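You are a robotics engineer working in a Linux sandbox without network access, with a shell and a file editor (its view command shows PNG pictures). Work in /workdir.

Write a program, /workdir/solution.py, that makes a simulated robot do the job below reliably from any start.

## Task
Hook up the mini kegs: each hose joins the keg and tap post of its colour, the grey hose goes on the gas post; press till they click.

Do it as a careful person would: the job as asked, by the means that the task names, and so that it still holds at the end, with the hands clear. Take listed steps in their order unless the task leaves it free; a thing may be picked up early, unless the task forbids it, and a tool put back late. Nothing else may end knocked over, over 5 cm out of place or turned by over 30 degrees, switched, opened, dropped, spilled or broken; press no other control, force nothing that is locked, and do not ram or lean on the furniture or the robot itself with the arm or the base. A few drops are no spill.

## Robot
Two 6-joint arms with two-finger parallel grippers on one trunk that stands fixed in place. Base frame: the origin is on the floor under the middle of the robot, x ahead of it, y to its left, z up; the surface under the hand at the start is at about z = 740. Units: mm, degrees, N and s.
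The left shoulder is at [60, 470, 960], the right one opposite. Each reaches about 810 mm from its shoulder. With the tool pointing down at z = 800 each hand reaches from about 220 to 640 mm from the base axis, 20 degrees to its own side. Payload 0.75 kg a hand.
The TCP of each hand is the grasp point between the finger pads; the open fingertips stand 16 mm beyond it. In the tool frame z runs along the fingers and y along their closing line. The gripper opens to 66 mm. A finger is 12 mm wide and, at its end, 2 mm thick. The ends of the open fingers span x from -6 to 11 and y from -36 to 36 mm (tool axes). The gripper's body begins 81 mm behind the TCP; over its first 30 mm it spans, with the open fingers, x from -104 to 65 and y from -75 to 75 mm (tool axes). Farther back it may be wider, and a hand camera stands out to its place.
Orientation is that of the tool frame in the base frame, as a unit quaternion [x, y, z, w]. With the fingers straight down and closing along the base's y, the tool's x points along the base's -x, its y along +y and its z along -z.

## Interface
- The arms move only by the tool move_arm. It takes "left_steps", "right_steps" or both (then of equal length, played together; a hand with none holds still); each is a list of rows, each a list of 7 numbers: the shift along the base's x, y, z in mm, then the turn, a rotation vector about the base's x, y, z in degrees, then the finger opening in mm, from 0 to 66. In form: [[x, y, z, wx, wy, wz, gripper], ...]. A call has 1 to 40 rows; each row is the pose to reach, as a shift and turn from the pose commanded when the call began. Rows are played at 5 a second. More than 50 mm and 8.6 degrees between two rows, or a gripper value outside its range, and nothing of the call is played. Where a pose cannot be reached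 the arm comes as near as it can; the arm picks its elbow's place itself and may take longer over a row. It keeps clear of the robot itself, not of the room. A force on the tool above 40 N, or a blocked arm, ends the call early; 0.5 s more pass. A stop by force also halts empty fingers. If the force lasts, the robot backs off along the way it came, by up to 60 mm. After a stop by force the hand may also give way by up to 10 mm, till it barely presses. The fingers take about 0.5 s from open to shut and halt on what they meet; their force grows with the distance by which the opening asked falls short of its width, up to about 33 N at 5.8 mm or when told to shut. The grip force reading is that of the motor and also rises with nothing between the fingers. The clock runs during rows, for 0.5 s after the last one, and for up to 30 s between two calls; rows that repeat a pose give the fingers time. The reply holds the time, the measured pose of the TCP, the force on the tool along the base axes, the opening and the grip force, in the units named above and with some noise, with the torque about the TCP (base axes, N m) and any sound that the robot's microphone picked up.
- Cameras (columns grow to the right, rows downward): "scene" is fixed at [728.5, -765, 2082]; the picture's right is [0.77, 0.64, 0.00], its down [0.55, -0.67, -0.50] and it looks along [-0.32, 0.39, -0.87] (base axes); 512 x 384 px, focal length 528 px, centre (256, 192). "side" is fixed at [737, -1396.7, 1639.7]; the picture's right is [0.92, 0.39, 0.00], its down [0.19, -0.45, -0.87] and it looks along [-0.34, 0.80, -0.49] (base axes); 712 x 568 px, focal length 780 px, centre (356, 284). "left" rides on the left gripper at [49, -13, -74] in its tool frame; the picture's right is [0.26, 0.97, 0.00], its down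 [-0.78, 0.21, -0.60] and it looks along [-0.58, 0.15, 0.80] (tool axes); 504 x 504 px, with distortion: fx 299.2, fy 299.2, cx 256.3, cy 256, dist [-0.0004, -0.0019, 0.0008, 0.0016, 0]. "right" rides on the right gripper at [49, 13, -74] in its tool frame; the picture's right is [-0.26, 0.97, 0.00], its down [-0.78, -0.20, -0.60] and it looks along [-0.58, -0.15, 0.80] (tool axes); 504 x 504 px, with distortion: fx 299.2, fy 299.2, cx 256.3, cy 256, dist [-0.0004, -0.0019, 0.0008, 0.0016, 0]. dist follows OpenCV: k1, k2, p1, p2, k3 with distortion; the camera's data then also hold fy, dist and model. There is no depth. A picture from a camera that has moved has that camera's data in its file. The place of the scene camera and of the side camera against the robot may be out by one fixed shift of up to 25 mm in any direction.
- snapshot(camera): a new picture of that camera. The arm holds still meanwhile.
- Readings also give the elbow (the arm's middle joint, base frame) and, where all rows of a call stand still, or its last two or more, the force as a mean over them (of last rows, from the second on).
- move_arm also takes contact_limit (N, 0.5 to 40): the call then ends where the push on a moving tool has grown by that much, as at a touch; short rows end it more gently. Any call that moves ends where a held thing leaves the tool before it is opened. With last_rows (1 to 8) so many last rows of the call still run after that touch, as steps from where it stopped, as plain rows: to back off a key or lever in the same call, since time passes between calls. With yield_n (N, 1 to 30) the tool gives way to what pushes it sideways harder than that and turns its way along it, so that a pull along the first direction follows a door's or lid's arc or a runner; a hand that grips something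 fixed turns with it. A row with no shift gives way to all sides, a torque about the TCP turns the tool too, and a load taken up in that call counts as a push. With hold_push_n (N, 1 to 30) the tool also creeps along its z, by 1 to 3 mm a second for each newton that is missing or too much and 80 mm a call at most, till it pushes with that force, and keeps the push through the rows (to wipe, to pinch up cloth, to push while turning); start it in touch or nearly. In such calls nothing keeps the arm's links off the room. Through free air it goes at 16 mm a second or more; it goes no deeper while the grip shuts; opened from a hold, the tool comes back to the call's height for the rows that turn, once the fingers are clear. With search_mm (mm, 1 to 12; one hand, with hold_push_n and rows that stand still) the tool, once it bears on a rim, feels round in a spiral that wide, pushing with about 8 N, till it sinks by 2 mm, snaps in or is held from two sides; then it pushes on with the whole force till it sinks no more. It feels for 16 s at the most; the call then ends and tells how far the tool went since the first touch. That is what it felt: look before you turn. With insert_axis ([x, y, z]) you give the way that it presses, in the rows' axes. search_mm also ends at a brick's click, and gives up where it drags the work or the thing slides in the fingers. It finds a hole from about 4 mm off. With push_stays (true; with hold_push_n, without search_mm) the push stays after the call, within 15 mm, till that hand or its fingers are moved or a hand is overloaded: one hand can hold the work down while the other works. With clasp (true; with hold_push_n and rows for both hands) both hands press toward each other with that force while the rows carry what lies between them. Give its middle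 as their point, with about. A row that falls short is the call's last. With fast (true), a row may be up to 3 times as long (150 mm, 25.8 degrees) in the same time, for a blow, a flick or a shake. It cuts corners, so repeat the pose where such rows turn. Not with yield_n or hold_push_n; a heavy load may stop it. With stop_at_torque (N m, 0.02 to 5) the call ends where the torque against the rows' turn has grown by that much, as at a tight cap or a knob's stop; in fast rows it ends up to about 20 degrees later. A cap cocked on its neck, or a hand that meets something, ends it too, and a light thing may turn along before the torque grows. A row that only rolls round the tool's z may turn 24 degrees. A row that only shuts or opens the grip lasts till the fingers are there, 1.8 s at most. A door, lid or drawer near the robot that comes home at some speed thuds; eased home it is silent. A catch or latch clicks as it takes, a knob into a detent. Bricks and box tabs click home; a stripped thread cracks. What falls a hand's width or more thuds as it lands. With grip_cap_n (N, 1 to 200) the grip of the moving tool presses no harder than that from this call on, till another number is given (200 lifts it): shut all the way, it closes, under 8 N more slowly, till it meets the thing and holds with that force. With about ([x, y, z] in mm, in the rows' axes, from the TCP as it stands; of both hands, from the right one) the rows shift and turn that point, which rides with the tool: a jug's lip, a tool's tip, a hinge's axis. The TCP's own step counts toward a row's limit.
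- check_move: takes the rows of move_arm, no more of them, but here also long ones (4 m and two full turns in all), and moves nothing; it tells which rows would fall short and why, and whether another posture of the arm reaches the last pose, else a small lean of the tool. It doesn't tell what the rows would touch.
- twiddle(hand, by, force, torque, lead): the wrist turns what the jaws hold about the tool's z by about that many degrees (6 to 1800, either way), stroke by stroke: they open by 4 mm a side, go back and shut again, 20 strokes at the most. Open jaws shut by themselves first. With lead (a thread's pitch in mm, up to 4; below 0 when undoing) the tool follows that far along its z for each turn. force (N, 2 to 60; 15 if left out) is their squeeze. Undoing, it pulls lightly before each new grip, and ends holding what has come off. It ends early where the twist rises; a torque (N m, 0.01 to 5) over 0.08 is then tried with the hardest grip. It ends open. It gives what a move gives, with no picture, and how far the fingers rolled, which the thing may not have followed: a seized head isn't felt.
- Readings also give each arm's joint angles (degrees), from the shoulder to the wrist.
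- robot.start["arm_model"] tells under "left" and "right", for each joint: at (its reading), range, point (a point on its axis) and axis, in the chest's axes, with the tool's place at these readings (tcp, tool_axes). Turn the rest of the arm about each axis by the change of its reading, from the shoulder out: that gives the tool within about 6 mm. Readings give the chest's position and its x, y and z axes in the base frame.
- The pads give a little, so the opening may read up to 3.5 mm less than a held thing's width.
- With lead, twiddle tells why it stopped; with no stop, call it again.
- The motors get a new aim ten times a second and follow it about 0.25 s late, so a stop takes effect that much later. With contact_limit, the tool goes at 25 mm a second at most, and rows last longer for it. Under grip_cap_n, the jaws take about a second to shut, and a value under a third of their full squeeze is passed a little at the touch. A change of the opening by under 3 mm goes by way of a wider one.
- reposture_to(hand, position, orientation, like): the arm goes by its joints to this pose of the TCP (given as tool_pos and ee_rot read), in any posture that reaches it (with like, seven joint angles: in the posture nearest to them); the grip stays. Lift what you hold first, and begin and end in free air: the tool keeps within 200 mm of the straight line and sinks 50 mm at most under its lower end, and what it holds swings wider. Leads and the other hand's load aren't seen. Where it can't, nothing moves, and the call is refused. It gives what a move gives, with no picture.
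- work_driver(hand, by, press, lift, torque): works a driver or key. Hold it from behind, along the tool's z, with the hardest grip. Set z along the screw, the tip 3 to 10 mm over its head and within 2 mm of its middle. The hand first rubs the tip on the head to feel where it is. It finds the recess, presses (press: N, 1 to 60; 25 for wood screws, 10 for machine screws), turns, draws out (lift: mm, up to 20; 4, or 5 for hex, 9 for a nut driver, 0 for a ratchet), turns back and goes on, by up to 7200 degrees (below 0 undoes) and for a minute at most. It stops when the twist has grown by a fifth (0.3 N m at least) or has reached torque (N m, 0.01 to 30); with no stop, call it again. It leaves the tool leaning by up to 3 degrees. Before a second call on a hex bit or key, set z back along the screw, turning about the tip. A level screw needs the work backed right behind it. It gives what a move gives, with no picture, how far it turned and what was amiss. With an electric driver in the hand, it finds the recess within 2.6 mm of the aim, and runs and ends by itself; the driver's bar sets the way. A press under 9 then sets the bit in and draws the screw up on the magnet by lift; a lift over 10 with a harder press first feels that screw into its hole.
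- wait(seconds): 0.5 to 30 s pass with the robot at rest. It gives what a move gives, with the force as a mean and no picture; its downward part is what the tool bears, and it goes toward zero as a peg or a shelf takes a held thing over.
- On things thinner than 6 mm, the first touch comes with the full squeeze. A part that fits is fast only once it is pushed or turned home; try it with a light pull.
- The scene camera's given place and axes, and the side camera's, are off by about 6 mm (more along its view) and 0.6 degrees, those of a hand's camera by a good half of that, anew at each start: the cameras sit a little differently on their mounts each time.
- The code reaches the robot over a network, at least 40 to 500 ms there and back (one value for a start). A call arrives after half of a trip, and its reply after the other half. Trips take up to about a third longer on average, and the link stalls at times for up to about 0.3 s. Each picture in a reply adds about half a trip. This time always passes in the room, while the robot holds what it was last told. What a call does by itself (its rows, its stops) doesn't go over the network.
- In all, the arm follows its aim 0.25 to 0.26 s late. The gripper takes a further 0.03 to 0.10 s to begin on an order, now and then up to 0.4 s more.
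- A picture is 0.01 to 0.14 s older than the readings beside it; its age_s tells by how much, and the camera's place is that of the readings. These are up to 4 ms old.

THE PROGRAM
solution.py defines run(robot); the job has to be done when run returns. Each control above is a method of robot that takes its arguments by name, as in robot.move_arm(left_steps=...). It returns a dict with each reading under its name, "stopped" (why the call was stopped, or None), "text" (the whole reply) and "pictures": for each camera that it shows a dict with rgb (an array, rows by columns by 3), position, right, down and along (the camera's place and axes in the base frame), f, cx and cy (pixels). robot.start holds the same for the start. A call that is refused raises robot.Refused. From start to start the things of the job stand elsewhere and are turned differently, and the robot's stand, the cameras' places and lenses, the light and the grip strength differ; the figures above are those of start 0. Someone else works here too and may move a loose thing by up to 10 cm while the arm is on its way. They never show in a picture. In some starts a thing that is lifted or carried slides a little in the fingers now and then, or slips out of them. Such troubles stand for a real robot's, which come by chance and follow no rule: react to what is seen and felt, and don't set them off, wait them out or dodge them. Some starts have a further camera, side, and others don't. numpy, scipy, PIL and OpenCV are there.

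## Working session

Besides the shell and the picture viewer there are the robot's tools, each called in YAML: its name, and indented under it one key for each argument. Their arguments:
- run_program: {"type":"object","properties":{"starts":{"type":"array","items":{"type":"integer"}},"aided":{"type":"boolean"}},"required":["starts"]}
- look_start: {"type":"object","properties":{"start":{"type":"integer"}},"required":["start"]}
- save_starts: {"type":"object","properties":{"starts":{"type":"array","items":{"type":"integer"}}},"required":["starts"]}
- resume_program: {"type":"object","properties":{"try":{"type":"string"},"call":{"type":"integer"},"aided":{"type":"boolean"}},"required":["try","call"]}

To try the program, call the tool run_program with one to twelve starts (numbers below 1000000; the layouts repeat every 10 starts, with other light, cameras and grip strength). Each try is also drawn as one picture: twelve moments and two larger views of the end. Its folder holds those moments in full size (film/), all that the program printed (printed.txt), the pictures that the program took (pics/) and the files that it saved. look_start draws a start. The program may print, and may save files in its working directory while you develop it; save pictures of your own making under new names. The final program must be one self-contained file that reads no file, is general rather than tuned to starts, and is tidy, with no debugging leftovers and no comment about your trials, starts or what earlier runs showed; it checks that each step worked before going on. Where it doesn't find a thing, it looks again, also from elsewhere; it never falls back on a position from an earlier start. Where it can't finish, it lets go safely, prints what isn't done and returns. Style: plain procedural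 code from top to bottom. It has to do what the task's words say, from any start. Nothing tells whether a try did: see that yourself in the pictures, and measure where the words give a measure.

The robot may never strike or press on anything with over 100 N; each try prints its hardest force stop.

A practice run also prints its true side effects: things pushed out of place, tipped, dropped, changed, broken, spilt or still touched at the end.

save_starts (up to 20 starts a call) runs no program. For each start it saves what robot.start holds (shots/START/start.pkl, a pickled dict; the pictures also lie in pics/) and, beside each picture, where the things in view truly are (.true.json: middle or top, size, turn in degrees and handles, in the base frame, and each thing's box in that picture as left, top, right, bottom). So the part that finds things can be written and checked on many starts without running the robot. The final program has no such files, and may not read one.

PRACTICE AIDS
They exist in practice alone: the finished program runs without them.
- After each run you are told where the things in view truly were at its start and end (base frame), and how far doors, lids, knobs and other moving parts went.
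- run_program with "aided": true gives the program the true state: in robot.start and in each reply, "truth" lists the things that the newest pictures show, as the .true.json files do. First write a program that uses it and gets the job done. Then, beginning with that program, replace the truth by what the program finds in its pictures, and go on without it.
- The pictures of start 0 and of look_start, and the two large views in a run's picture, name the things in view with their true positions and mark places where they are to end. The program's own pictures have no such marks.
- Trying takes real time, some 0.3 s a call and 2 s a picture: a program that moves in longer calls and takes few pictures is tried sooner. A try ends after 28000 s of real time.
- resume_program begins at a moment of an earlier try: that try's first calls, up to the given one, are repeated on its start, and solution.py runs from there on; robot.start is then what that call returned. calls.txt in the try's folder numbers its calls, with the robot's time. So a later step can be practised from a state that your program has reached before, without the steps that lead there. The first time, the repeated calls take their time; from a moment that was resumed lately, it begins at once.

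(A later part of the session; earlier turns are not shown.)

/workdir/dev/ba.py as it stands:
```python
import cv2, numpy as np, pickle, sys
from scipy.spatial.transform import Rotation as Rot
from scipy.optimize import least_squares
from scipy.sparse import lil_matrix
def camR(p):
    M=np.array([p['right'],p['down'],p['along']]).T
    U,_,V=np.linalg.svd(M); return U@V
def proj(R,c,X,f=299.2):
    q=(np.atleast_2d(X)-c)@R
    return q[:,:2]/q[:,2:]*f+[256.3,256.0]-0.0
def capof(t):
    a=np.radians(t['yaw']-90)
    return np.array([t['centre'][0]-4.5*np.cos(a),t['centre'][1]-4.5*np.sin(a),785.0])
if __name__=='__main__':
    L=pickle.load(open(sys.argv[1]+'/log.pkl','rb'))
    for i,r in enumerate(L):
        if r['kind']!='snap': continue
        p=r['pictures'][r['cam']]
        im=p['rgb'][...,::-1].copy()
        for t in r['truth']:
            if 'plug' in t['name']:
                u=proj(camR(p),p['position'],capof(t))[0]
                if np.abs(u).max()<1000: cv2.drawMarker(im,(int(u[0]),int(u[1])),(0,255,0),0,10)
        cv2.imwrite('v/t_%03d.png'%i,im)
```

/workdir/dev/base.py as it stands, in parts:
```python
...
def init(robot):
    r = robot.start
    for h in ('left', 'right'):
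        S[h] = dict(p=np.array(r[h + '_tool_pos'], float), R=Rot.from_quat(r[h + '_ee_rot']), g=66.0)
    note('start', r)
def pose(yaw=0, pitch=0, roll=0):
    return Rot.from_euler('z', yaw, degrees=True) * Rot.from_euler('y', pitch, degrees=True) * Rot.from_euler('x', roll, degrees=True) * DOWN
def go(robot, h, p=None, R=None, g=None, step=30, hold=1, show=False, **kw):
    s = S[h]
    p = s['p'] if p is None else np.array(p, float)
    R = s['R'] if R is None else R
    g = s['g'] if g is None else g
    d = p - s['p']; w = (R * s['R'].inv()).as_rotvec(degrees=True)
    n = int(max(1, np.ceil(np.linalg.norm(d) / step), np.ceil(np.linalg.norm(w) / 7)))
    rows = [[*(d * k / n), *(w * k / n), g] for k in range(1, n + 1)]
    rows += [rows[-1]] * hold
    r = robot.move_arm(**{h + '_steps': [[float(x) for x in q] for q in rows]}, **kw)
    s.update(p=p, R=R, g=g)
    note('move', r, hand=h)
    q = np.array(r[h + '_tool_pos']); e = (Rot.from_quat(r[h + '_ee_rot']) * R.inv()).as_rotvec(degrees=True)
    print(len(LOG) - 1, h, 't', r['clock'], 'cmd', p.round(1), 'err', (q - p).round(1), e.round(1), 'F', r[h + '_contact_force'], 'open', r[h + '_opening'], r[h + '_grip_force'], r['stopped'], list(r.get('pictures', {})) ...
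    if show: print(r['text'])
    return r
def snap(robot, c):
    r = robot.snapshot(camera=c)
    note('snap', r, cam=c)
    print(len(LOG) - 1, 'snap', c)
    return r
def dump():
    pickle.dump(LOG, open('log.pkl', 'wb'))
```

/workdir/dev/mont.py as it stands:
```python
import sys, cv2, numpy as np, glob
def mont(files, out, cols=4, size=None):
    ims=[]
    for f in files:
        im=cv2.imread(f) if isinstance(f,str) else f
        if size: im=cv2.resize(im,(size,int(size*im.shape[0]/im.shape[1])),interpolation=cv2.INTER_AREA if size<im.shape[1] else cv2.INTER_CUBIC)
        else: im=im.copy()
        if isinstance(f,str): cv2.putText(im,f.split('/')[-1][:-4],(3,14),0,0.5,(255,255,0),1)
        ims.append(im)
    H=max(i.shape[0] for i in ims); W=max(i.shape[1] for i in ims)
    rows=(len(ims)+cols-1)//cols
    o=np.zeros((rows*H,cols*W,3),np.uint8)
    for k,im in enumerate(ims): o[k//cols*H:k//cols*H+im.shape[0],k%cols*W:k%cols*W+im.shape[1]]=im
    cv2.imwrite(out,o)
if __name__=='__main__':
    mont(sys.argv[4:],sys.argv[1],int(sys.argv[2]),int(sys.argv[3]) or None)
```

```bash
cd /workdir; cat > dev/ba2.py <<'EOF'
import cv2, numpy as np, pickle, sys
sys.path.insert(0,'dev')
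from ba import *
K=np.array([[299.2,0,256.3],[0,299.2,256.0],[0,0,1]]); D=np.array([-0.0004,-0.0019,0.0008,0.0016,0])
def rect(p,R,c,res=1.0):
    im=cv2.undistort(p['rgb'],K,D)
    xs=np.arange(180,700,res); ys=np.arange(c[1]-330,c[1]+330,res)
    X,Y=np.meshgrid(xs,ys); P=np.stack([X,Y,np.full_like(X,740)],-1)
    q=(P-c)@R; u=(q[...,:2]/q[...,2:]*299.2+[256.3,256.0]).astype(np.float32)
    o=cv2.remap(im,u[...,0],u[...,1],cv2.INTER_CUBIC)
    hsv=cv2.cvtColor(cv2.GaussianBlur(o,(0,0),1),cv2.COLOR_RGB2HSV)
    m=((hsv[...,0]>6)&(hsv[...,0]<26)&(hsv[...,1]>50)&(hsv[...,1]<175)&(hsv[...,2]>85)&(q[...,2]>0)).astype(np.uint8)
    m=cv2.erode(cv2.morphologyEx(m,cv2.MORPH_CLOSE,np.ones((3,3))),np.ones((9,9)))
    g=np.log(o.astype(np.float32).sum(2)+10); mf=m.astype(np.float32)
    lo=cv2.GaussianBlur(g*mf,(0,0),7)/(cv2.GaussianBlur(mf,(0,0),7)+1e-4)
    hi=cv2.GaussianBlur((g-lo)*mf,(0,0),1.0)
    return np.clip(128+hi*1500,0,255).astype(np.uint8),m,u,o
def capblob(p,u0,col,rpx):
    im=cv2.undistort(p['rgb'],K,D); 
    hsv=cv2.cvtColor(im,cv2.COLOR_RGB2HSV).astype(int); h,s,v=hsv[...,0],hsv[...,1],hsv[...,2]
    m={'red':((h<6)|(h>168))&(s>110)&(v>110),'blue':(h>100)&(h<125)&(s>80)&(v>110),'yellow':(h>17)&(h<30)&(s>175)&(v>170)}.get(col)
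    if m is None: return None
    m=cv2.morphologyEx(m.astype(np.uint8),cv2.MORPH_OPEN,np.ones((3,3)))
    best=None
    for c in cv2.findContours(m,cv2.RETR_EXTERNAL,cv2.CHAIN_APPROX_NONE)[0]:
        if len(c)<16: continue
        e=cv2.fitEllipse(c); A=np.pi*e[1][0]*e[1][1]/4
        if abs(cv2.contourArea(c)/A-1)>0.03 or cv2.contourArea(c)/cv2.contourArea(cv2.convexHull(c))<0.94: continue
        if not 0.75<max(e[1])/2/rpx<1.25 or min(e[1])/max(e[1])<0.6: continue
        d=np.hypot(*(np.array(e[0])-u0))
        if d<40 and (best is None or d<best[0]): best=(d,np.array(e[0]),e[1])
    return best
def solve(run,hand):
    L=pickle.load(open(run+'/log.pkl','rb'))
    V=[]
    sift=cv2.SIFT_create(2500,contrastThreshold=0.02)
    for i,r in enumerate(L):
        if r['kind']=='snap' and r['cam']==hand:
            p=r['pictures'][hand]; R=camR(p); c=p['position']
            g,m,u,o=rect(p,R,c); kp,de=sift.detectAndCompute(g,cv2.erode(m,np.ones((7,7))))
            xy=np.array([k.pt for k in kp],np.float32).reshape(-1,2)
            uv=cv2.remap(u,xy[None,:,0].copy(),xy[None,:,1].copy(),cv2.INTER_LINEAR)[0] if len(xy) else xy
            caps=[]
            for t in r['truth']:
                if 'plug' in t['name'] and t['tilt']<=1:
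                    X=capof(t); z=((X-c)@R)[2]
                    if z<30: continue
                    b=capblob(p,proj(R,c,X)[0],t['name'].split()[0],8.7*299.2/z)
                    if b: caps.append((X,b[1]))
            V.append(dict(i=i,R=R,c=c,w=xy+[180,c[1]-330],uv=uv,de=de,caps=caps,mv=L[i-1],g=g,o=o))
    M=[]; bf=cv2.BFMatcher()
    for a in range(len(V)):
        for b in range(a):
            A,B=V[a],V[b]
            if len(A['w'])<10 or len(B['w'])<10: continue
            ms=[m for m,n in bf.knnMatch(A['de'],B['de'],2) if m.distance<0.8*n.distance and np.hypot(*(A['w'][m.queryIdx]-B['w'][m.trainIdx]))<70]
            if len(ms)<12: continue
            ia=np.array([m.queryIdx for m in ms]); ib=np.array([m.trainIdx for m in ms])
            H,ok=cv2.findHomography(A['w'][ia],B['w'][ib],cv2.RANSAC,1.5)
            if H is None or ok.sum()<12: continue
            k=np.flatnonzero(ok.ravel()); k=k[::max(1,len(k)//40)]
            M.append((a,b,A['uv'][ia[k]],B['uv'][ib[k]]))
    def poses(x):
        x=x.reshape(-1,6); return [(Rot.from_rotvec(x[k,:3],degrees=True).as_matrix()@v['R'],v['c']+x[k,3:]) for k,v in enumerate(V)]
    def res(x):
        P=poses(x); out=[]
        for a,b,ua,ub in M:
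            d=np.c_[(ua-[256.3,256])/299.2,np.ones(len(ua))]@P[a][0].T; X=P[a][1]+d*((740-P[a][1][2])/d[:,2:])
            out.append((proj(*P[b],X)-ub).ravel())
        for k,v in enumerate(V):
            for X,u in v['caps']: out.append((proj(*P[k],X)[0]-u)*2)
        out.append(x*0.02)
        return np.concatenate(out)
    n=len(res(np.zeros(6*len(V)))); Sp=lil_matrix((n,6*len(V))); o=0
    for a,b,ua,ub in M:
        Sp[o:o+2*len(ua),6*a:6*a+6]=1; Sp[o:o+2*len(ua),6*b:6*b+6]=1; o+=2*len(ua)
    for k,v in enumerate(V): Sp[o:o+2*len(v['caps']),6*k:6*k+6]=1; o+=2*len(v['caps'])
    Sp[o:,:]=np.eye(6*len(V))
    from scipy.optimize._numdiff import approx_derivative, group_columns
    Sp=Sp.tocsr(); gr=group_columns(Sp)
    x=np.zeros(6*len(V))
    for it in range(25):
        r=res(x); J=approx_derivative(res,x,sparsity=(Sp,gr),abs_step=1e-4,method='2-point')
        w=1/(1+(r/(max(0.7,20*0.6**it)))**2); w[-len(x):]=1
        Jw=J.multiply(w[:,None]).tocsr(); x=x-np.linalg.solve((J.T@Jw).toarray(),Jw.T@r)
    print(run,hand,'pairs',len(M),'caps',sum(len(v['caps']) for v in V),'med',np.median(np.abs(res(x))).round(2))
    out=[]
    for k,(v,(R,c)) in enumerate(zip(V,poses(x))):
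        dR=R@v['R'].T; tcp=np.array(v['mv'][hand+'_tool_pos']); t=c+dR@(tcp-v['c'])
        out.append(dict(i=v['i'],R=R,c=c,R0=v['R'],c0=v['c'],q=v['mv'][hand+'_joint angles'],tcp=tcp,rot=v['mv'][hand+'_ee_rot'],F=v['mv'][hand+'_contact_force'],T=v['mv'][hand+'_torque'],n=sum(len(m[2]) for m in M if k in m[:2]),dw=x[6*k:6*k+3],dt=t-tcp))
    pickle.dump((out,L[0]['arm_model'][hand]),open(run+f'/ba_{hand}.pkl','wb'))
    return out,V
if __name__=='__main__':
    np.set_printoptions(precision=1,suppress=True,linewidth=200)
    for run in sys.argv[1:]:
        for hand in ('right','left'):
            out,V=solve(run,hand)
            if run==sys.argv[1]:
                for o in out: print(o['i'],o['n'],o['tcp'],np.array(o['q']).round(0),'dw',o['dw'],'dt',o['dt'])
                cv2.imwrite('v/a.png',np.hstack([V[0]['g'],V[1]['g'],V[4]['g']]))
EOF
time python3 dev/ba2.py runs/003_start3 runs/003_start5 runs/003_start17
```

```text
runs/003_start3 right pairs 211 caps 20 med 0.26
3 990 [ 377.7 -138.9  912.8] [ 46.  25.   0.  84.  -1.  73. -16.] dw [-2.2 -0.1  0.8] dt [ 1.9 -4.2  2.6]
5 987 [ 357.1 -124.2  908.3] [ 50.  25.   0.  85.  -1.  73. -13.] dw [-2.1 -0.3  0.8] dt [ 2.  -4.9  2.7]
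7 912 [ 344.7 -180.3  927.2] [ 46.  15.   0.  97.  -1.  71. -17.] dw [-2.  -0.1  0.9] dt [ 2.3 -5.   2.6]
9 954 [ 332.7 -192.5  940.1] [ 46.  10.   0. 100.  -1.  71. -16.] dw [-2.  -0.   0.9] dt [ 2.5 -5.3  3. ]
11 987 [ 334.2 -264.3 1001.9] [ 38.   5.   0.  96.  -3.  90. -26.] dw [-2.   0.1  0.7] dt [ 2.3 -4.6  4.4]
13 951 [ 338.1 -279.8 1011.8] [ 36.   3.   0.  97.  -3.  90. -28.] dw [-2.   0.2  0.6] dt [ 2.2 -4.4  4.3]
15 1088 [ 432.1 -227.4  998.4] [ 34.  24.   0.  69.  -3.  96. -30.] dw [-1.9  0.2  0.5] dt [ 2.1 -4.   3.9]
17 1074 [ 416.4 -218.5 1009.4] [ 37.  23.   0.  69.  -3.  98. -28.] dw [-1.9  0.2  0.5] dt [ 2.2 -4.   3.9]
19 1044 [ 399.2 -327.   988.9] [20.  6.  0. 96.  6. 82. 17.] dw [-1.9  1.   0.9] dt [ 0.8 -4.2  3.5]
21 1097 [ 408.9 -343.  1005.7] [17.  6.  0. 93.  6. 85. 15.] dw [-1.9  1.1  0.9] dt [ 0.9 -4.   3.7]
23 1106 [ 319.4 -375.   996.7] [ 16. -11.   0. 115.   6.  81.  14.] dw [-1.8  1.1  0.9] dt [ 0.6 -4.7  3.7]
25 949 [ 309.5 -399.6 1003.5] [ 12. -15.   0. 117.   6.  82.  10.] dw [-1.8  1.2  0.9] dt [ 0.3 -4.7  3.6]
27 1003 [ 421.5 -167.9  932.3] [36. 23.  0. 83.  8. 72. 74.] dw [-2.1  0.9  1.1] dt [ 0.6 -3.8  2. ]
29 999 [ 440.3 -173.4  936. ] [35. 25.  0. 78.  8. 74. 73.] dw [-1.9  0.9  1. ] dt [ 0.5 -4.2  2.2]
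31 1005 [ 286.9 -210.9 1001. ] [ 44.  -4.   0. 106.   8.  74.  83.] dw [-2.2  0.6  1. ] dt [ 0.8 -5.3  1.9]
33 1096 [ 272.6 -197.5  992. ] [ 48.  -4.   0. 108.   8.  71.  86.] dw [-2.3  0.4  1. ] dt [ 1.  -5.5  1.9]
35 542 [ 440.9 -382.6  991.2] [13. 10.  0. 91.  1. 83. 59.] dw [-1.8  1.5  0.8] dt [ 0.9 -2.9  3.4]
37 527 [ 420.4 -392.2  982.6] [12.  6.  0. 97.  0. 81. 59.] dw [-1.6  1.5  0.8] dt [ 0.6 -3.4  4.1]
39 1126 [ 299.9 -225.   944.5] [ 45.   3.   0. 109.   2.  71.  91.] dw [-2.2  0.8  1. ] dt [ 1.7 -4.8  3.3]
41 1095 [ 316.5 -219.6  957.8] [ 43.   5.   0. 104.   2.  75.  90.] dw [-2.2  0.7  0.9] dt [ 1.2 -4.6  3.3]
43 1024 [ 347.9 -248.7  920.6] [ 39.   6.   0. 110.  -3.  63. -29.] dw [-1.9  0.2  0.9] dt [ 2.2 -5.   2.7]
45 1020 [ 358.3 -267.4  915.2] [ 36.   6.   0. 112.  -3.  61. -33.] dw [-1.9  0.3  0.9] dt [ 2.1 -5.   2.6]Traceback (most recent call last):
  File "/workdir/dev/ba2.py", line 97, in <module>
    out,V=solve(run,hand)
          ~~~~~^^^^^^^^^^
  File "/workdir/dev/ba2.py", line 48, in solve
    b=capblob(p,proj(R,c,X)[0],t['name'].split()[0],8.7*299.2/z)
  File "/workdir/dev/ba2.py", line 28, in capblob
    if abs(cv2.contourArea(c)/A-1)>0.03 or cv2.contourArea(c)/cv2.contourArea(cv2.convexHull(c))<0.94: continue
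           ~~~~~~~~~~~~~~~~~~^~
ZeroDivisionError: float division by zero

real	1m31.540s
user	1m33.014s
sys	0m2.172s
```

```bash
cd /workdir; sed -i 's|if len(c)<16: continue|if len(c)<16 or cv2.contourArea(c)<15: continue|; s|A=np.pi\*e\[1\]\[0\]\*e\[1\]\[1\]/4|A=np.pi*e[1][0]*e[1][1]/4+1e-6|' dev/ba2.py; sed -i 's|if run==sys.argv\[1\]:|if 0:|' dev/ba2.py; export OMP_NUM_THREADS=1; (python3 dev/ba2.py runs/003_start3 runs/002_start1 & python3 dev/ba2.py runs/003_start5 runs/003_start17; wait)
cat > dev/fit.py <<'EOF'
import numpy as np, pickle, sys
from scipy.spatial.transform import Rotation as Rot
from scipy.optimize import least_squares
np.set_printoptions(precision=2,suppress=True,linewidth=200)
J=[0,1,3,4,5,6]
def chain(m,q):
    R=np.eye(3); t=np.zeros(3); ax=[]; pt=[]
    for j in J:
        a=np.array(m['axis'][j]); p=np.array(m['point'][j])+[0,0,960]
        ax.append(R@a); pt.append(R@p+t)
        Q=Rot.from_rotvec(a*(q[j]-m['at'][j]),degrees=True).as_matrix()
        t=t+R@(p-Q@p); R=R@Q
    return np.array(ax),np.array(pt),R@(np.array(m['tcp'])+[0,0,960])+t,R@np.array(m['tool_axes']).T
if __name__=='__main__':
  for run in sys.argv[1:]:
    for hand in ('right','left'):
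        out,m=pickle.load(open(run+f'/ba_{hand}.pkl','rb')); out=[o for o in out if o['n']>100]
        if len(out)<10: continue
        A=[];b=[];fk=[]
        for o in out:
            ax,pt,tcp,Rt=chain(m,o['q']); fk.append(tcp-o['tcp']); c=o['c0']
            Jw=ax.T; Jv=np.cross(ax,c-pt).T*np.pi/180
            # gravity moment arms
            g=np.array([0,0,-1.]); com=(pt[4]+tcp)/2
            tq=np.array([ax[k]@np.cross(com-pt[k],g) for k in range(6)])/300
            cols=[np.r_[Jw,Jv],np.r_[Rt,np.zeros((3,3))],np.r_[np.zeros((3,3)),Rt],np.r_[Jw,Jv][:,1:3]*tq[1:3],np.r_[np.zeros((3,3)),np.eye(3)]]
            A.append(np.hstack(cols)); b.append(np.r_[o['dw'],o['c']-o['c0']])
        A=np.array(A); b=np.array(b); W=np.array([10,10,10,2,2,2.])
        for name,pri in (('off+mount',[3]*6+[.4]*3+[3]*3+[1e-4]*2+[1e-4]*3),('+sag',[3]*6+[.4]*3+[3]*3+[1]*2+[1e-4]*3),('+shift',[3]*6+[.4]*3+[3]*3+[1]*2+[5]*3)):
            M=np.vstack([(A*W[:,None]).reshape(-1,A.shape[2]),np.diag(1/np.array(pri))]); y=np.r_[(b*W).ravel(),np.zeros(len(pri))]
            x=np.linalg.lstsq(M,y,rcond=None)[0]
            print(run[5:],hand,name,'rms',(b-A@x).std(0),'off',x[:6],'mnt',x[6:12],'sag',x[12:14],x[14:])
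        print('   fk err',np.abs(fk).max(0),'mean dw',np.mean([o['dw'] for o in out],0),'dt',np.mean([o['dt'] for o in out],0))
EOF
python3 dev/fit.py runs/002_start1 runs/003_start*
```

```text
runs/003_start3 right pairs 211 caps 20 med 0.26
runs/003_start3 left pairs 231 caps 40 med 0.28
runs/002_start1 right pairs 75 caps 17 med 0.26
runs/002_start1 left pairs 9 caps 7 med 0.22
runs/003_start5 right pairs 222 caps 35 med 0.24
runs/003_start5 left pairs 231 caps 52 med 0.21
runs/003_start17 right pairs 221 caps 37 med 0.24
runs/003_start17 left pairs 231 caps 42 med 0.24
002_start1 right off+mount rms [0.27 0.76 0.1  1.11 0.73 2.11] off [ 1.27  0.55 -0.55 -2.07  1.91 -0.78] mnt [-0.19 -0.02  0.   -2.33 -1.88 -9.26] sag [ 0. -0.] [-0. -0.  0.]
002_start1 right +sag rms [0.24 0.58 0.09 0.77 0.9  1.76] off [ 0.89 -3.31  3.1  -2.27  2.15 -0.99] mnt [-0.01  0.52 -0.07 -2.08  1.87 -3.21] sag [ 1.91 -3.77] [-0.  0. -0.]
002_start1 right +shift rms [0.23 0.58 0.08 0.56 0.63 1.24] off [ 0.85 -4.05  3.28 -2.51  3.07 -0.94] mnt [-0.09  0.82 -0.07 -8.08  1.53 -9.49] sag [ 2.   -4.56] [ -6.83   0.8  -12.74]
   fk err [0.44 0.41 0.59] mean dw [-2.36  0.39  2.97] dt [-2.81 -1.6   7.86]
003_start17 right off+mount rms [0.12 0.04 0.05 0.8  1.44 1.16] off [ 0.44  0.97 -0.99 -2.03  1.46  1.46] mnt [-0.14  0.3   0.05  0.34  4.25  0.07] sag [-0.  0.] [ 0.  0. -0.]
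003_start17 right +sag rms [0.12 0.09 0.05 0.9  1.41 0.76] off [ 0.45  1.71 -1.4  -2.04  1.28  1.47] mnt [-0.16  0.3   0.03  0.56  4.22 -0.92] sag [-0.51  0.55] [0. 0. 0.]
003_start17 right +shift rms [0.12 0.04 0.04 0.42 0.48 0.62] off [ 0.48 -0.06  0.62 -2.03  1.05  1.57] mnt [-0.15  0.28 -0.04  0.52  3.92 -0.91] sag [-0.03 -0.11] [ 5.3   3.57 -0.7 ]
   fk err [0.36 0.45 0.47] mean dw [-2.42  0.31 -0.5 ] dt [ 1.   -0.3  -1.71]
003_start17 left off+mount rms [0.12 0.06 0.03 0.72 0.78 0.33] off [ 1.08 -0.    0.19 -1.38 -1.58  2.17] mnt [ 0.05 -0.41 -0.02  3.31  1.35 -4.34] sag [0. 0.] [-0. -0.  0.]
003_start17 left +sag rms [0.11 0.07 0.03 0.66 0.79 0.25] off [ 1.06 -0.38  0.37 -1.35 -1.57  2.15] mnt [ 0.02 -0.43 -0.02  3.3   1.12 -4.12] sag [ 0.24 -0.16] [-0. -0.  0.]
003_start17 left +shift rms [0.06 0.03 0.04 0.21 0.35 0.26] off [ 0.22  0.05 -0.11 -1.52 -1.52  1.31] mnt [ 0.03 -0.27 -0.05  2.12  1.04 -3.47] sag [0.08 0.06] [-5.82 -4.81  1.09]
   fk err [0.57 0.63 0.61] mean dw [ 0.55 -2.2   1.06] dt [-0.97 -5.01  3.42]
003_start3 right off+mount rms [0.07 0.05 0.02 0.53 0.85 0.66] off [-0.04  0.79 -0.86 -1.15  1.64 -0.48] mnt [ 0.46 -0.04 -0.04  0.31  0.17 -3.84] sag [-0. -0.] [ 0. -0. -0.]
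003_start3 right +sag rms [0.07 0.07 0.02 0.53 0.86 0.43] off [-0.04  1.21 -0.76 -1.15  1.55 -0.48] mnt [ 0.45 -0.04 -0.04  0.42  0.13 -4.33] sag [-0.29 -0.06] [ 0. -0.  0.]
003_start3 right +shift rms [0.07 0.05 0.03 0.39 0.31 0.33] off [ 0.45  0.33 -0.01 -1.13  1.67 -0.04] mnt [ 0.43 -0.06  0.    0.38  0.03 -2.36] sag [-0.02 -0.4 ] [ 4.21 -1.23  0.49]
   fk err [0.41 0.46 0.63] mean dw [-2.    0.56  0.85] dt [ 1.44 -4.47  3.15]
003_start3 left off+mount rms [0.08 0.12 0.03 0.82 0.74 0.88] off [-0.5  -0.87  0.94  2.49 -1.9   1.01] mnt [-0.05  0.13 -0.08 -5.24  0.96  5.3 ] sag [0. 0.] [-0.  0.  0.]
003_start3 left +sag rms [0.07 0.14 0.03 0.85 0.69 0.42] off [-0.55 -1.71  0.86  2.55 -1.87  0.99] mnt [-0.12  0.09 -0.05 -5.28  0.47  5.88] sag [0.52 0.15] [-0.  0. -0.]
003_start3 left +shift rms [0.07 0.12 0.03 0.65 0.5  0.35] off [-0.49 -0.41 -0.18  2.53 -1.97  1.09] mnt [-0.12  0.12  0.   -5.6  -0.14  5.56] sag [0.18 0.43] [-3.67  3.28  1.67]
   fk err [0.53 0.45 0.59] mean dw [-2.98  0.2   2.  ] dt [ 1.99 -2.34 -3.92]
003_start5 right off+mount rms [0.16 0.07 0.02 0.86 0.68 0.53] off [-1.98 -0.38  0.67  4.82 -0.51 -3.54] mnt [-0.22  0.04 -0.03  2.99 -1.99 -3.83] sag [ 0. -0.] [-0. -0.  0.]
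003_start5 right +sag rms [0.16 0.08 0.02 0.88 0.66 0.42] off [-1.98 -0.61  1.3   4.82 -0.45 -3.54] mnt [-0.2   0.04 -0.02  2.9  -2.02 -3.46] sag [ 0.15 -0.71] [-0. -0.  0.]
003_start5 right +shift rms [0.16 0.07 0.03 0.4  0.28 0.35] off [-1.75  0.23  0.25  4.82 -0.22 -3.3 ] mnt [-0.23  0.04 -0.03  2.93 -1.93 -2.3 ] sag [-0.06 -0.44] [-1.69 -3.27  0.91]
   fk err [0.55 0.43 0.65] mean dw [4.2  2.36 0.29] dt [-3.95  0.01  3.89]
003_start5 left off+mount rms [0.05 0.04 0.02 0.35 0.36 0.23] off [-0.55  0.2  -0.39  2.08  0.62 -1.14] mnt [ 0.07  0.11  0.03  2.13 -0.78  0.3 ] sag [0. 0.] [0. 0. 0.]
003_start5 left +sag rms [0.05 0.04 0.02 0.35 0.36 0.22] off [-0.55  0.16 -0.53  2.08  0.62 -1.14] mnt [ 0.07  0.11  0.03  2.12 -0.81  0.35] sag [0.02 0.14] [0. 0. 0.]
003_start5 left +shift rms [0.05 0.03 0.02 0.19 0.32 0.2 ] off [-0.31  0.41 -0.63  2.13  0.5  -0.93] mnt [ 0.07  0.07  0.02  2.35 -0.84  0.72] sag [-0.04  0.2 ] [0.78 2.07 1.25]
   fk err [0.48 0.38 0.44] mean dw [-1.56  1.59 -0.4 ] dt [-3.62 -4.04  1.02]
```

```bash
cd /workdir; cat > dev/geo.py <<'EOF'
import sys; sys.path.insert(0,'dev')
from ba import *; from mont import mont
from ba2 import K,D
np.set_printoptions(precision=1,suppress=True,linewidth=200)
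run='runs/002_start1'
L=pickle.load(open(run+'/log.pkl','rb'))
V={o['i']:o for h in ('right','left') for o in pickle.load(open(run+f'/ba_{h}.pkl','rb'))[0]}
for i,o in V.items(): print(i,o['n'],o['tcp'],np.array(o['q']).round(0),o['dw'],o['dt'])
def tri(obs):
    A=np.zeros((3,3)); b=np.zeros(3)
    for i,u in obs:
        d=V[i]['R']@np.r_[(np.array(u)-[256.3,256])/299.2,1]; d/=np.linalg.norm(d); P=np.eye(3)-np.outer(d,d); A+=P; b+=P@V[i]['c']
    X=np.linalg.solve(A,b); print(X,[proj(V[i]['R'],V[i]['c'],X)[0]-u for i,u in obs]); return X
s=504/483
def m(x,y): return ((x%483)*s-.5,(y%483)*s-.5)
Y=tri([(16,m(1219,719)),(18,m(1697,740)),(14,m(747,763)),(20,m(168,1246)),(22,m(672,1299))])
B=tri([(20,(309.4,281.3)),(22,m(796,1288)),(12,m(378,826)),(26,m(1688,1438))])
Kb=tri([(32,(142.7,366.5)),(34,(234.5,275))])
def draw(i,X,items,r=45,z=7):
    o=V[i]; im=cv2.undistort(L[i]['pictures'][L[i]['cam']]['rgb'],K,D)[...,::-1]
    u=proj(o['R'],o['c'],X+[0,0,np.mean([h for h,_ in items])])[0].astype(int)
    M=np.array([[z,0,z*(r-u[0])],[0,z,z*(r-u[1])]],float); im=cv2.warpAffine(im,M,(2*r*z,2*r*z),flags=cv2.INTER_CUBIC)
    t=np.linspace(0,6.283,40)
    for h,rad in items:
        for q in proj(o['R'],o['c'],X+np.c_[rad*np.cos(t),rad*np.sin(t),h+0*t]): cv2.circle(im,tuple((M@np.r_[q,1]).round().astype(int)),1,(0,255,0),-1)
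    return im
post=[(0,4.5),(-19,12),(-23,12),(-19,6)]
plug=[(0,9),(-45,14.5),(-34,14.5),(-5,11.5)]
T=[t for t in L[4]['truth'] if 'plug' in t['name']]
mont([draw(20,B,post,40,6),draw(26,B,post,40,6),draw(22,B,post,40,6),draw(34,Kb,post,40,6),draw(28,capof(T[3]),plug,60,4),draw(26,capof(T[3]),plug,60,4),draw(20,capof(T[5]),plug,60,4),draw(10,capof(T[6]),plug,60,4)],'v/a.png',4)
EOF
python3 dev/geo.py
```

```text
4 605 [ 329.9 -250.3  947.1] [ 39.   2.   0. 110.   0.  69.  39.] [-2.4  0.1  2.9] [-1.6 -2.2  8.2]
6 492 [ 329.7 -250.6  885.7] [ 39.   7.   0. 117.   0.  56.  39.] [-2.2  0.1  3.2] [-2.4 -2.6  8.6]
8 521 [ 328.4 -319.8  878.5] [ 29.   2.   0. 125.   0.  54.  29.] [-2.1  0.5  3.3] [-2.9 -1.7  8.6]
10 562 [ 394.3 -320.7  882.2] [ 24.  10.   0. 112.   0.  57.  24.] [-2.1  0.6  3.2] [-3.3 -0.9  8.5]
12 641 [ 394.6 -251.8  881.9] [ 33.  16.   0. 104.   0.  60.  33.] [-2.2  0.3  3.1] [-2.7 -1.5  8.6]
14 530 [ 445.3 -249.5  900.7] [30. 22.  0. 91.  0. 67. 30.] [-2.4  0.4  2.9] [-2.8 -0.7  8.5]
16 395 [ 486.1 -250.9  897.9] [27. 28.  0. 80.  0. 71. 27.] [-2.3  0.4  2.8] [-3.2 -0.8  8.7]
18 315 [ 489.1 -249.3  874.4] [27. 30.  0. 82.  0. 67. 27.] [-2.3  0.4  2.9] [-3.6 -0.4  8.8]
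20 322 [ 485.4 -203.4  868.3] [32. 35.  0. 75.  0. 70. 32.] [-2.3  0.2  2.9] [-3.4 -0.8  8.5]
22 613 [ 490.3 -200.8  899.7] [ 27.  63.   0.  22.  16. 121.  32.] [-3.1  3.3  2.4] [-5.8 -4.  -1.6]
24 444 [ 359.6 -146.4  856.4] [47. 25.  0. 94.  0. 61. 47.] [-2.2 -0.1  3.1] [-1.4 -1.4  9.3]
26 353 [ 359.  -147.4  815.2] [47. 29.  0. 98. -0. 53. 47.] [-2.3  0.2  3.3] [-2.  -2.2  8.8]
28 130 [ 327.3 -150.5  785.9] [ 58.  26.   0. 114. -31.  34.  83.] [-2.7 -0.9  2.7] [-3.  -0.9  7.9]
30 549 [ 325.8 -149.7  890.5] [50. 19.  0. 98. -0. 64. 51.] [-2.3 -0.2  3. ] [-1.2 -2.3  8.6]
2 125 [ 301.2  249.9 1062.4] [42. -6.  0. 96.  0. 90. 43.] [4.1 0.1 2.5] [11.6  4.4 -3.2]
32 136 [ 350.4  300.5 1006.4] [ 30.  -4.   0. 105.   0.  79.  30.] [4.1 0.8 2.1] [10.4  3.2 -4.1]
34 199 [ 448.3  250.9 1021.2] [29. 17.  0. 74.  0. 89. 29.] [4.3 0.8 2.4] [10.1  1.  -5. ]
36 93 [481.9 152.4 999.8] [37. 38.  0. 45.  0. 98. 37.] [4.4 0.4 2.6] [10.   1.6 -7.5]
38 103 [481.  150.5 992.1] [ 35.  55.   0.  14.   8. 120.  38.] [5.  1.3 2.8] [  2.9   6.4 -12.3]
[ 534.8 -260.3  833.2] [array([0.2, 0.6]), array([ 0. , -0.2]), array([-1. ,  0.6]), array([ 2.1, -0.1]), array([-0.8, -1.3])]
[ 536.1 -189.8  837.4] [array([-0.6, -0.3]), array([1.1, 0.5]), array([-1.3, -1.5]), array([0.6, 2.1])]
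[537.5 268.5 935.4] [array([-0.8, -0.8]), array([0.9, 0.9])]
```

View /workdir/v/a.png

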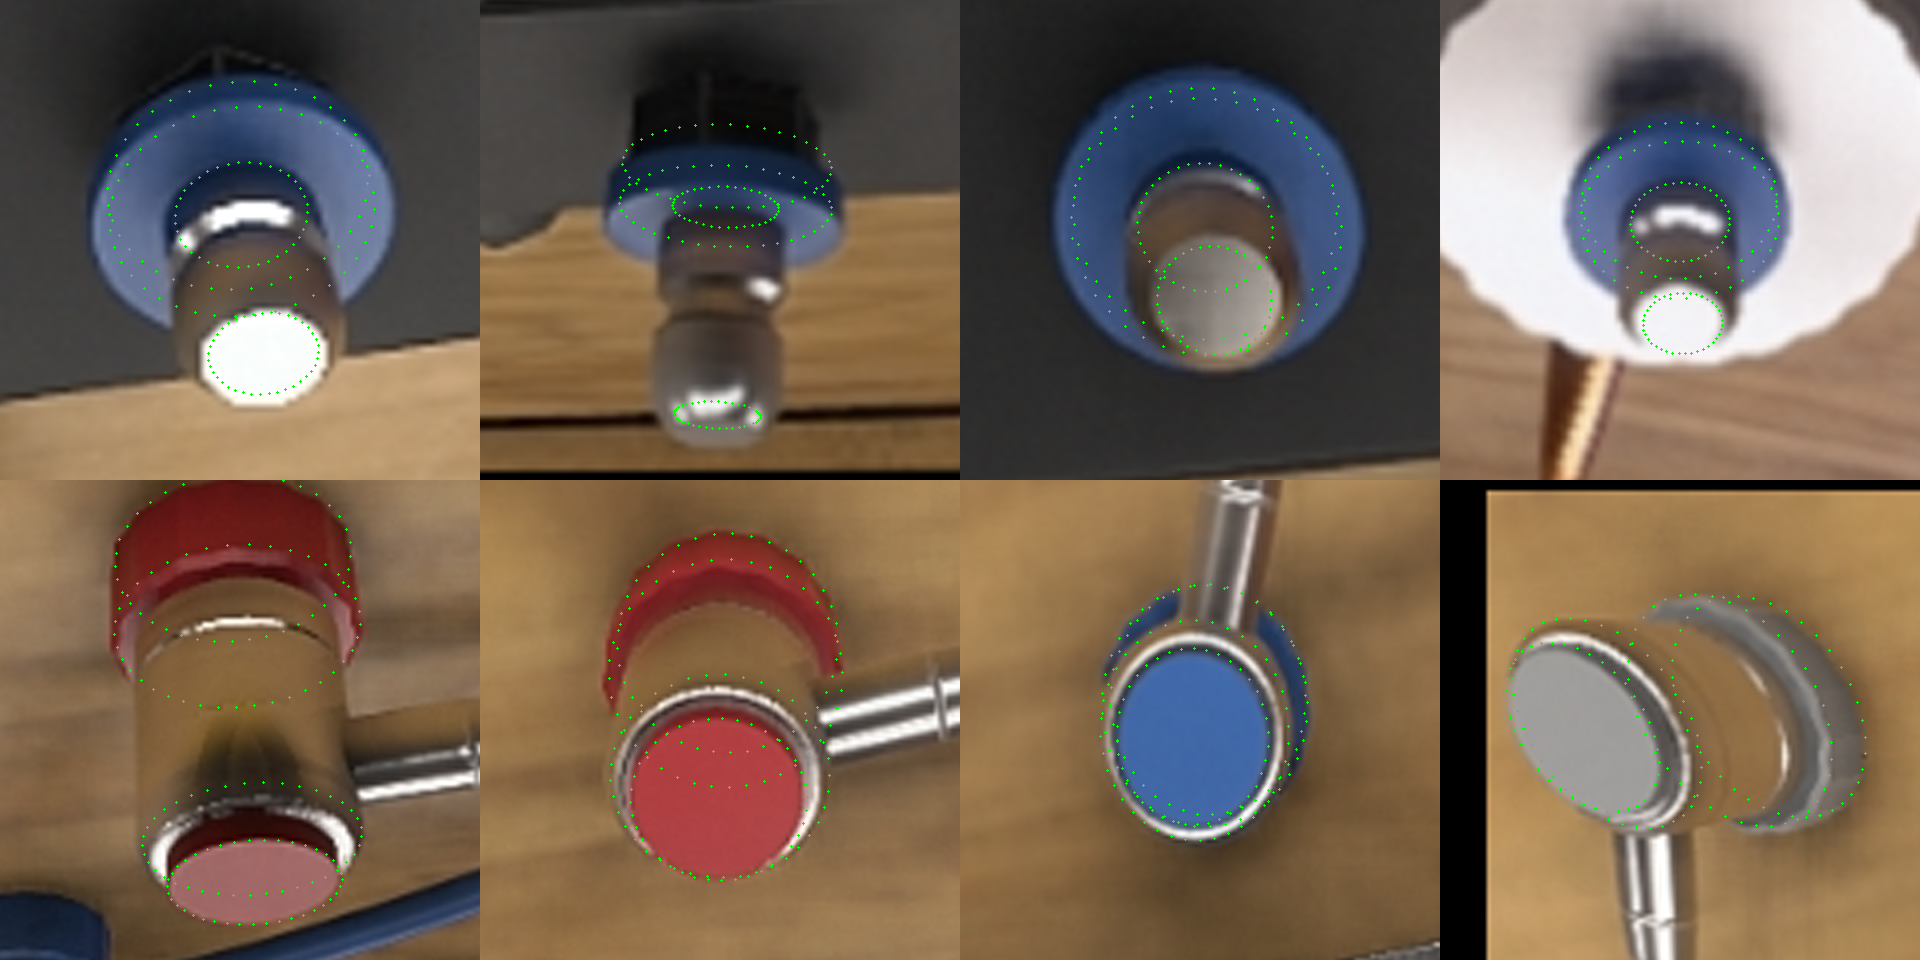

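```bash
cd /workdir; cat > dev/jf.py <<'EOF'
import sys; sys.path.insert(0,'dev')
from fit import *
def ik(m,p,R,q):
    q=np.array(q,float)
    for it in range(20):
        ax,pt,tcp,Rt=chain(m,q)
        e=np.r_[p-tcp,Rot.from_matrix(R@Rt.T).as_rotvec()*200]
        Jm=np.r_[np.cross(ax,tcp-pt).T,ax.T*200]
        q[J]+=np.degrees(np.linalg.solve(Jm.T@Jm+np.eye(6)*1,Jm.T@e))
    return q
for run in sys.argv[1:]:
    L=pickle.load(open(run+'/log.pkl','rb'))
    for h in ('right',):
        m=L[0]['arm_model'][h]; prev=None; rows=[]
        for r in L:
            if r['kind']=='move' and r['hand']==h:
                q=np.array(r[h+'_joint angles']); qc=ik(m,r['cmd'][h][0],Rot.from_quat(r['cmd'][h][1]).as_matrix(),q)
                if prev is not None: rows.append(np.r_[(qc-prev)[J],(q-qc)[J]])
                prev=qc
        rows=np.array(rows)
        if run==sys.argv[1]:
            for x in rows: print(x[:6].round(0),x[6:].round(2))
        print(run,[np.linalg.lstsq(np.c_[np.sign(rows[:,j]),np.ones(len(rows))],rows[:,6+j],rcond=None)[0] for j in range(6)])
EOF
python3 dev/jf.py runs/003_start3 runs/003_start5 runs/003_start17
cat > dev/e3.py <<'EOF'
def run(robot):
    init(robot)
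    go(robot, 'right', [300, -200, 950], pose())
    go(robot, 'left', [330, 150, 1000], pose(-90, -45))
    snap(robot, 'left'); snap(robot,'side')
    go(robot, 'right', [300, -200, 950], pose(90))
    snap(robot, 'left'); snap(robot,'side')
    go(robot, 'right', [300, -200, 950], pose(90), g=20, hold=4)
    snap(robot, 'left'); snap(robot,'right')
    go(robot, 'right', [300, -200, 950], pose(0), g=0, hold=4)
    snap(robot, 'left'); snap(robot,'right')
    go(robot, 'right', [300, -200, 950], pose(-90), g=20, hold=4)
    snap(robot, 'left'); snap(robot,'side')
    go(robot, 'right', [300, -200, 950], pose(-45), g=40, hold=4)
    snap(robot, 'left'); snap(robot,'right')
    dump()
EOF
sed -i "s|^    print(len(LOG) - 1, h|    say(len(LOG) - 1, h|; s|    print(len(LOG) - 1, 'snap'|    say(len(LOG) - 1, 'snap'|" dev/base.py; cat >> dev/base.py <<'EOF'
def say(*a):
    with open('dbg.txt', 'a') as f: print(*a, file=f)
EOF
cat dev/base.py dev/e3.py > solution.py
```

```text
[ 3. -1.  2.  0. -0.  3.] [-0.46  0.67  0.87  0.85 -0.53 -0.85]
[ -4. -10.  13.  -0.  -3.  -4.] [-0.43  0.8   0.08  0.94  0.22 -0.51]
[ 0. -4.  3.  0.  1.  0.] [-0.79  0.82 -0.04  0.93 -0.09 -0.75]
[ -8.  -6.  -4.  -2.  18. -10.] [-0.26  0.93  0.16  0.76  0.31 -0.16]
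[-2. -2.  2. -0.  0. -2.] [-0.22  1.07 -0.94  0.93  0.43 -0.02]
[ -2.  22. -29.  -0.   7.  -2.] [-0.13 -0.03  0.6   1.01  0.02  0.03]
[ 2. -3.  2.  0.  2.  2.] [-0.29  1.78 -1.    0.68  0.26 -0.32]
[-17. -16.  27.   9. -16.  46.] [-0.08  0.82 -0.38  0.13  0.4  -0.4 ]
[-3.  1. -4. -0.  4. -3.] [-0.02 -0.38  0.8   0.37 -0.02  0.1 ]
[ -1. -18.  23.  -0.  -5.  -2.] [ 0.14  0.49 -0.95  0.38  0.84  0.15]
[-4. -4.  2. -0.  2. -4.] [ 0.    0.51 -0.89  0.53  0.48  0.08]
[ 25.  39. -36.   4. -11.  64.] [ 0.31 -0.46  0.45 -0.74  0.27  0.41]
[-2.  2. -5. -0.  3. -1.] [ 0.18 -0.73  1.04 -0.7   0.    0.58]
[ 10. -31.  30.  -1.  -1.  10.] [ 0.32  0.61 -0.85 -0.83  0.64  0.44]
[ 3.  1.  2. -0. -3.  3.] [ 0.39 -0.09 -0.99 -0.93  1.12  0.71]
[-35.  15. -20.  -8.  13. -26.] [ 0.17 -0.9   1.29 -0.1  -0.22  0.21]
[-1. -5.  7. -0. -2. -1.] [ 0.51  0.49  0.17 -0.34  0.1   0.47]
[ 33.  -2.  12.   2. -11.  32.] [ 0.49 -0.48  0.12 -1.06  0.55  0.52]
[-1.  2. -6. -0.  4. -1.] [ 0.43 -0.6   0.64 -0.94  0.3   0.64]
[  -4.   -0.    8.   -6.  -12. -117.] [-0.53  0.41 -0.37  0.87  0.72 -1.05]
[-3. -0.  1.  0. -2. -3.] [-0.58  0.38 -0.59  0.89  0.96 -1.05]
[-10. -22.  -4.   4.  29.  58.] [ 0.05  0.45 -0.01 -0.12  0.11 -0.41]
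runs/003_start3 [array([ 0.02, -0.03]), array([-0.55,  0.1 ]), array([-0.52,  0.11]), array([0.03, 0.17]), array([-0.17,  0.31]), array([-0.02, -0.06])]
runs/003_start5 [array([-0.04, -0.01]), array([-0.51,  0.11]), array([-0.45,  0.22]), array([0.02, 0.1 ]), array([-0.11,  0.19]), array([-0.06,  0.01])]
runs/003_start17 [array([ 0.  , -0.19]), array([-0.56, -0.05]), array([-0.51,  0.34]), array([0.07, 0.32]), array([-0.14,  0.34]), array([ 0.02, -0.23])]
```

run_program:
  starts: [3]

```text
start 3: the program ran to its end; ended at 27 s after 19 calls; force stops 0; side effects: none; picture: runs/004_start3/film.png
truly, at the start (base frame, mm): yellow hose middle [311.0, -130.0, 754.0]; yellow hose plug middle [306.0, 178.0, 763.0], turned -32.0 degrees; yellow hose plug middle [312.0, -382.0, 762.0], turned 38.0 degrees; red hose middle [356.0, 92.0, 754.0]; red hose plug middle [305.0, 346.0, 762.0], turned -95.0 degrees; red hose plug middle [462.0, -202.0, 763.0], turned -153.0 degrees; blue hose middle [422.0, 4.0, 757.0]; blue hose plug middle [358.0, 289.0, 763.0], turned 79.0 degrees; blue hose plug middle [450.0, -257.0, 762.0], turned 5.0 degrees; grey gas hose middle [463.0, -397.0, 816.0]; grey hose plug middle [452.0, -301.0, 762.0], turned -123.0 degrees
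truly, at the end (base frame, mm): yellow hose middle [311.0, -130.0, 754.0]; yellow hose plug middle [306.0, 178.0, 763.0], turned -32.0 degrees; yellow hose plug middle [312.0, -382.0, 762.0], turned 38.0 degrees; red hose middle [356.0, 92.0, 754.0]; red hose plug middle [305.0, 346.0, 762.0], turned -95.0 degrees; red hose plug middle [462.0, -202.0, 763.0], turned -153.0 degrees; blue hose middle [422.0, 4.0, 757.0]; blue hose plug middle [358.0, 289.0, 763.0], turned 79.0 degrees; blue hose plug middle [450.0, -257.0, 762.0], turned 5.0 degrees; grey gas hose middle [463.0, -397.0, 816.0]; grey hose plug middle [452.0, -301.0, 762.0], turned -123.0 degrees
```

```bash
cd /workdir; python3 dev/mont.py v/a.png 4 480 $(ls runs/004_start3/pics/*.png | grep -v 000_ ); python3 - <<'EOF'
import pickle,sys
sys.path.insert(0,'dev')
from fit import *
exec(open('dev/jf.py').read().split('for run')[0])
L=pickle.load(open('runs/003_start3/log.pkl','rb'))
h='right';m=L[0]['arm_model'][h]
for r in L[3:20:2]:
    q=np.array(r[h+'_joint angles']); qr=ik(m,np.array(r[h+'_tool_pos']),Rot.from_quat(r[h+'_ee_rot']).as_matrix(),q); print(q, qr-q)
EOF
```

```text
Traceback (most recent call last):
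  File "<stdin>", line 8, in <module>
KeyError: 'right_joint angles'
```

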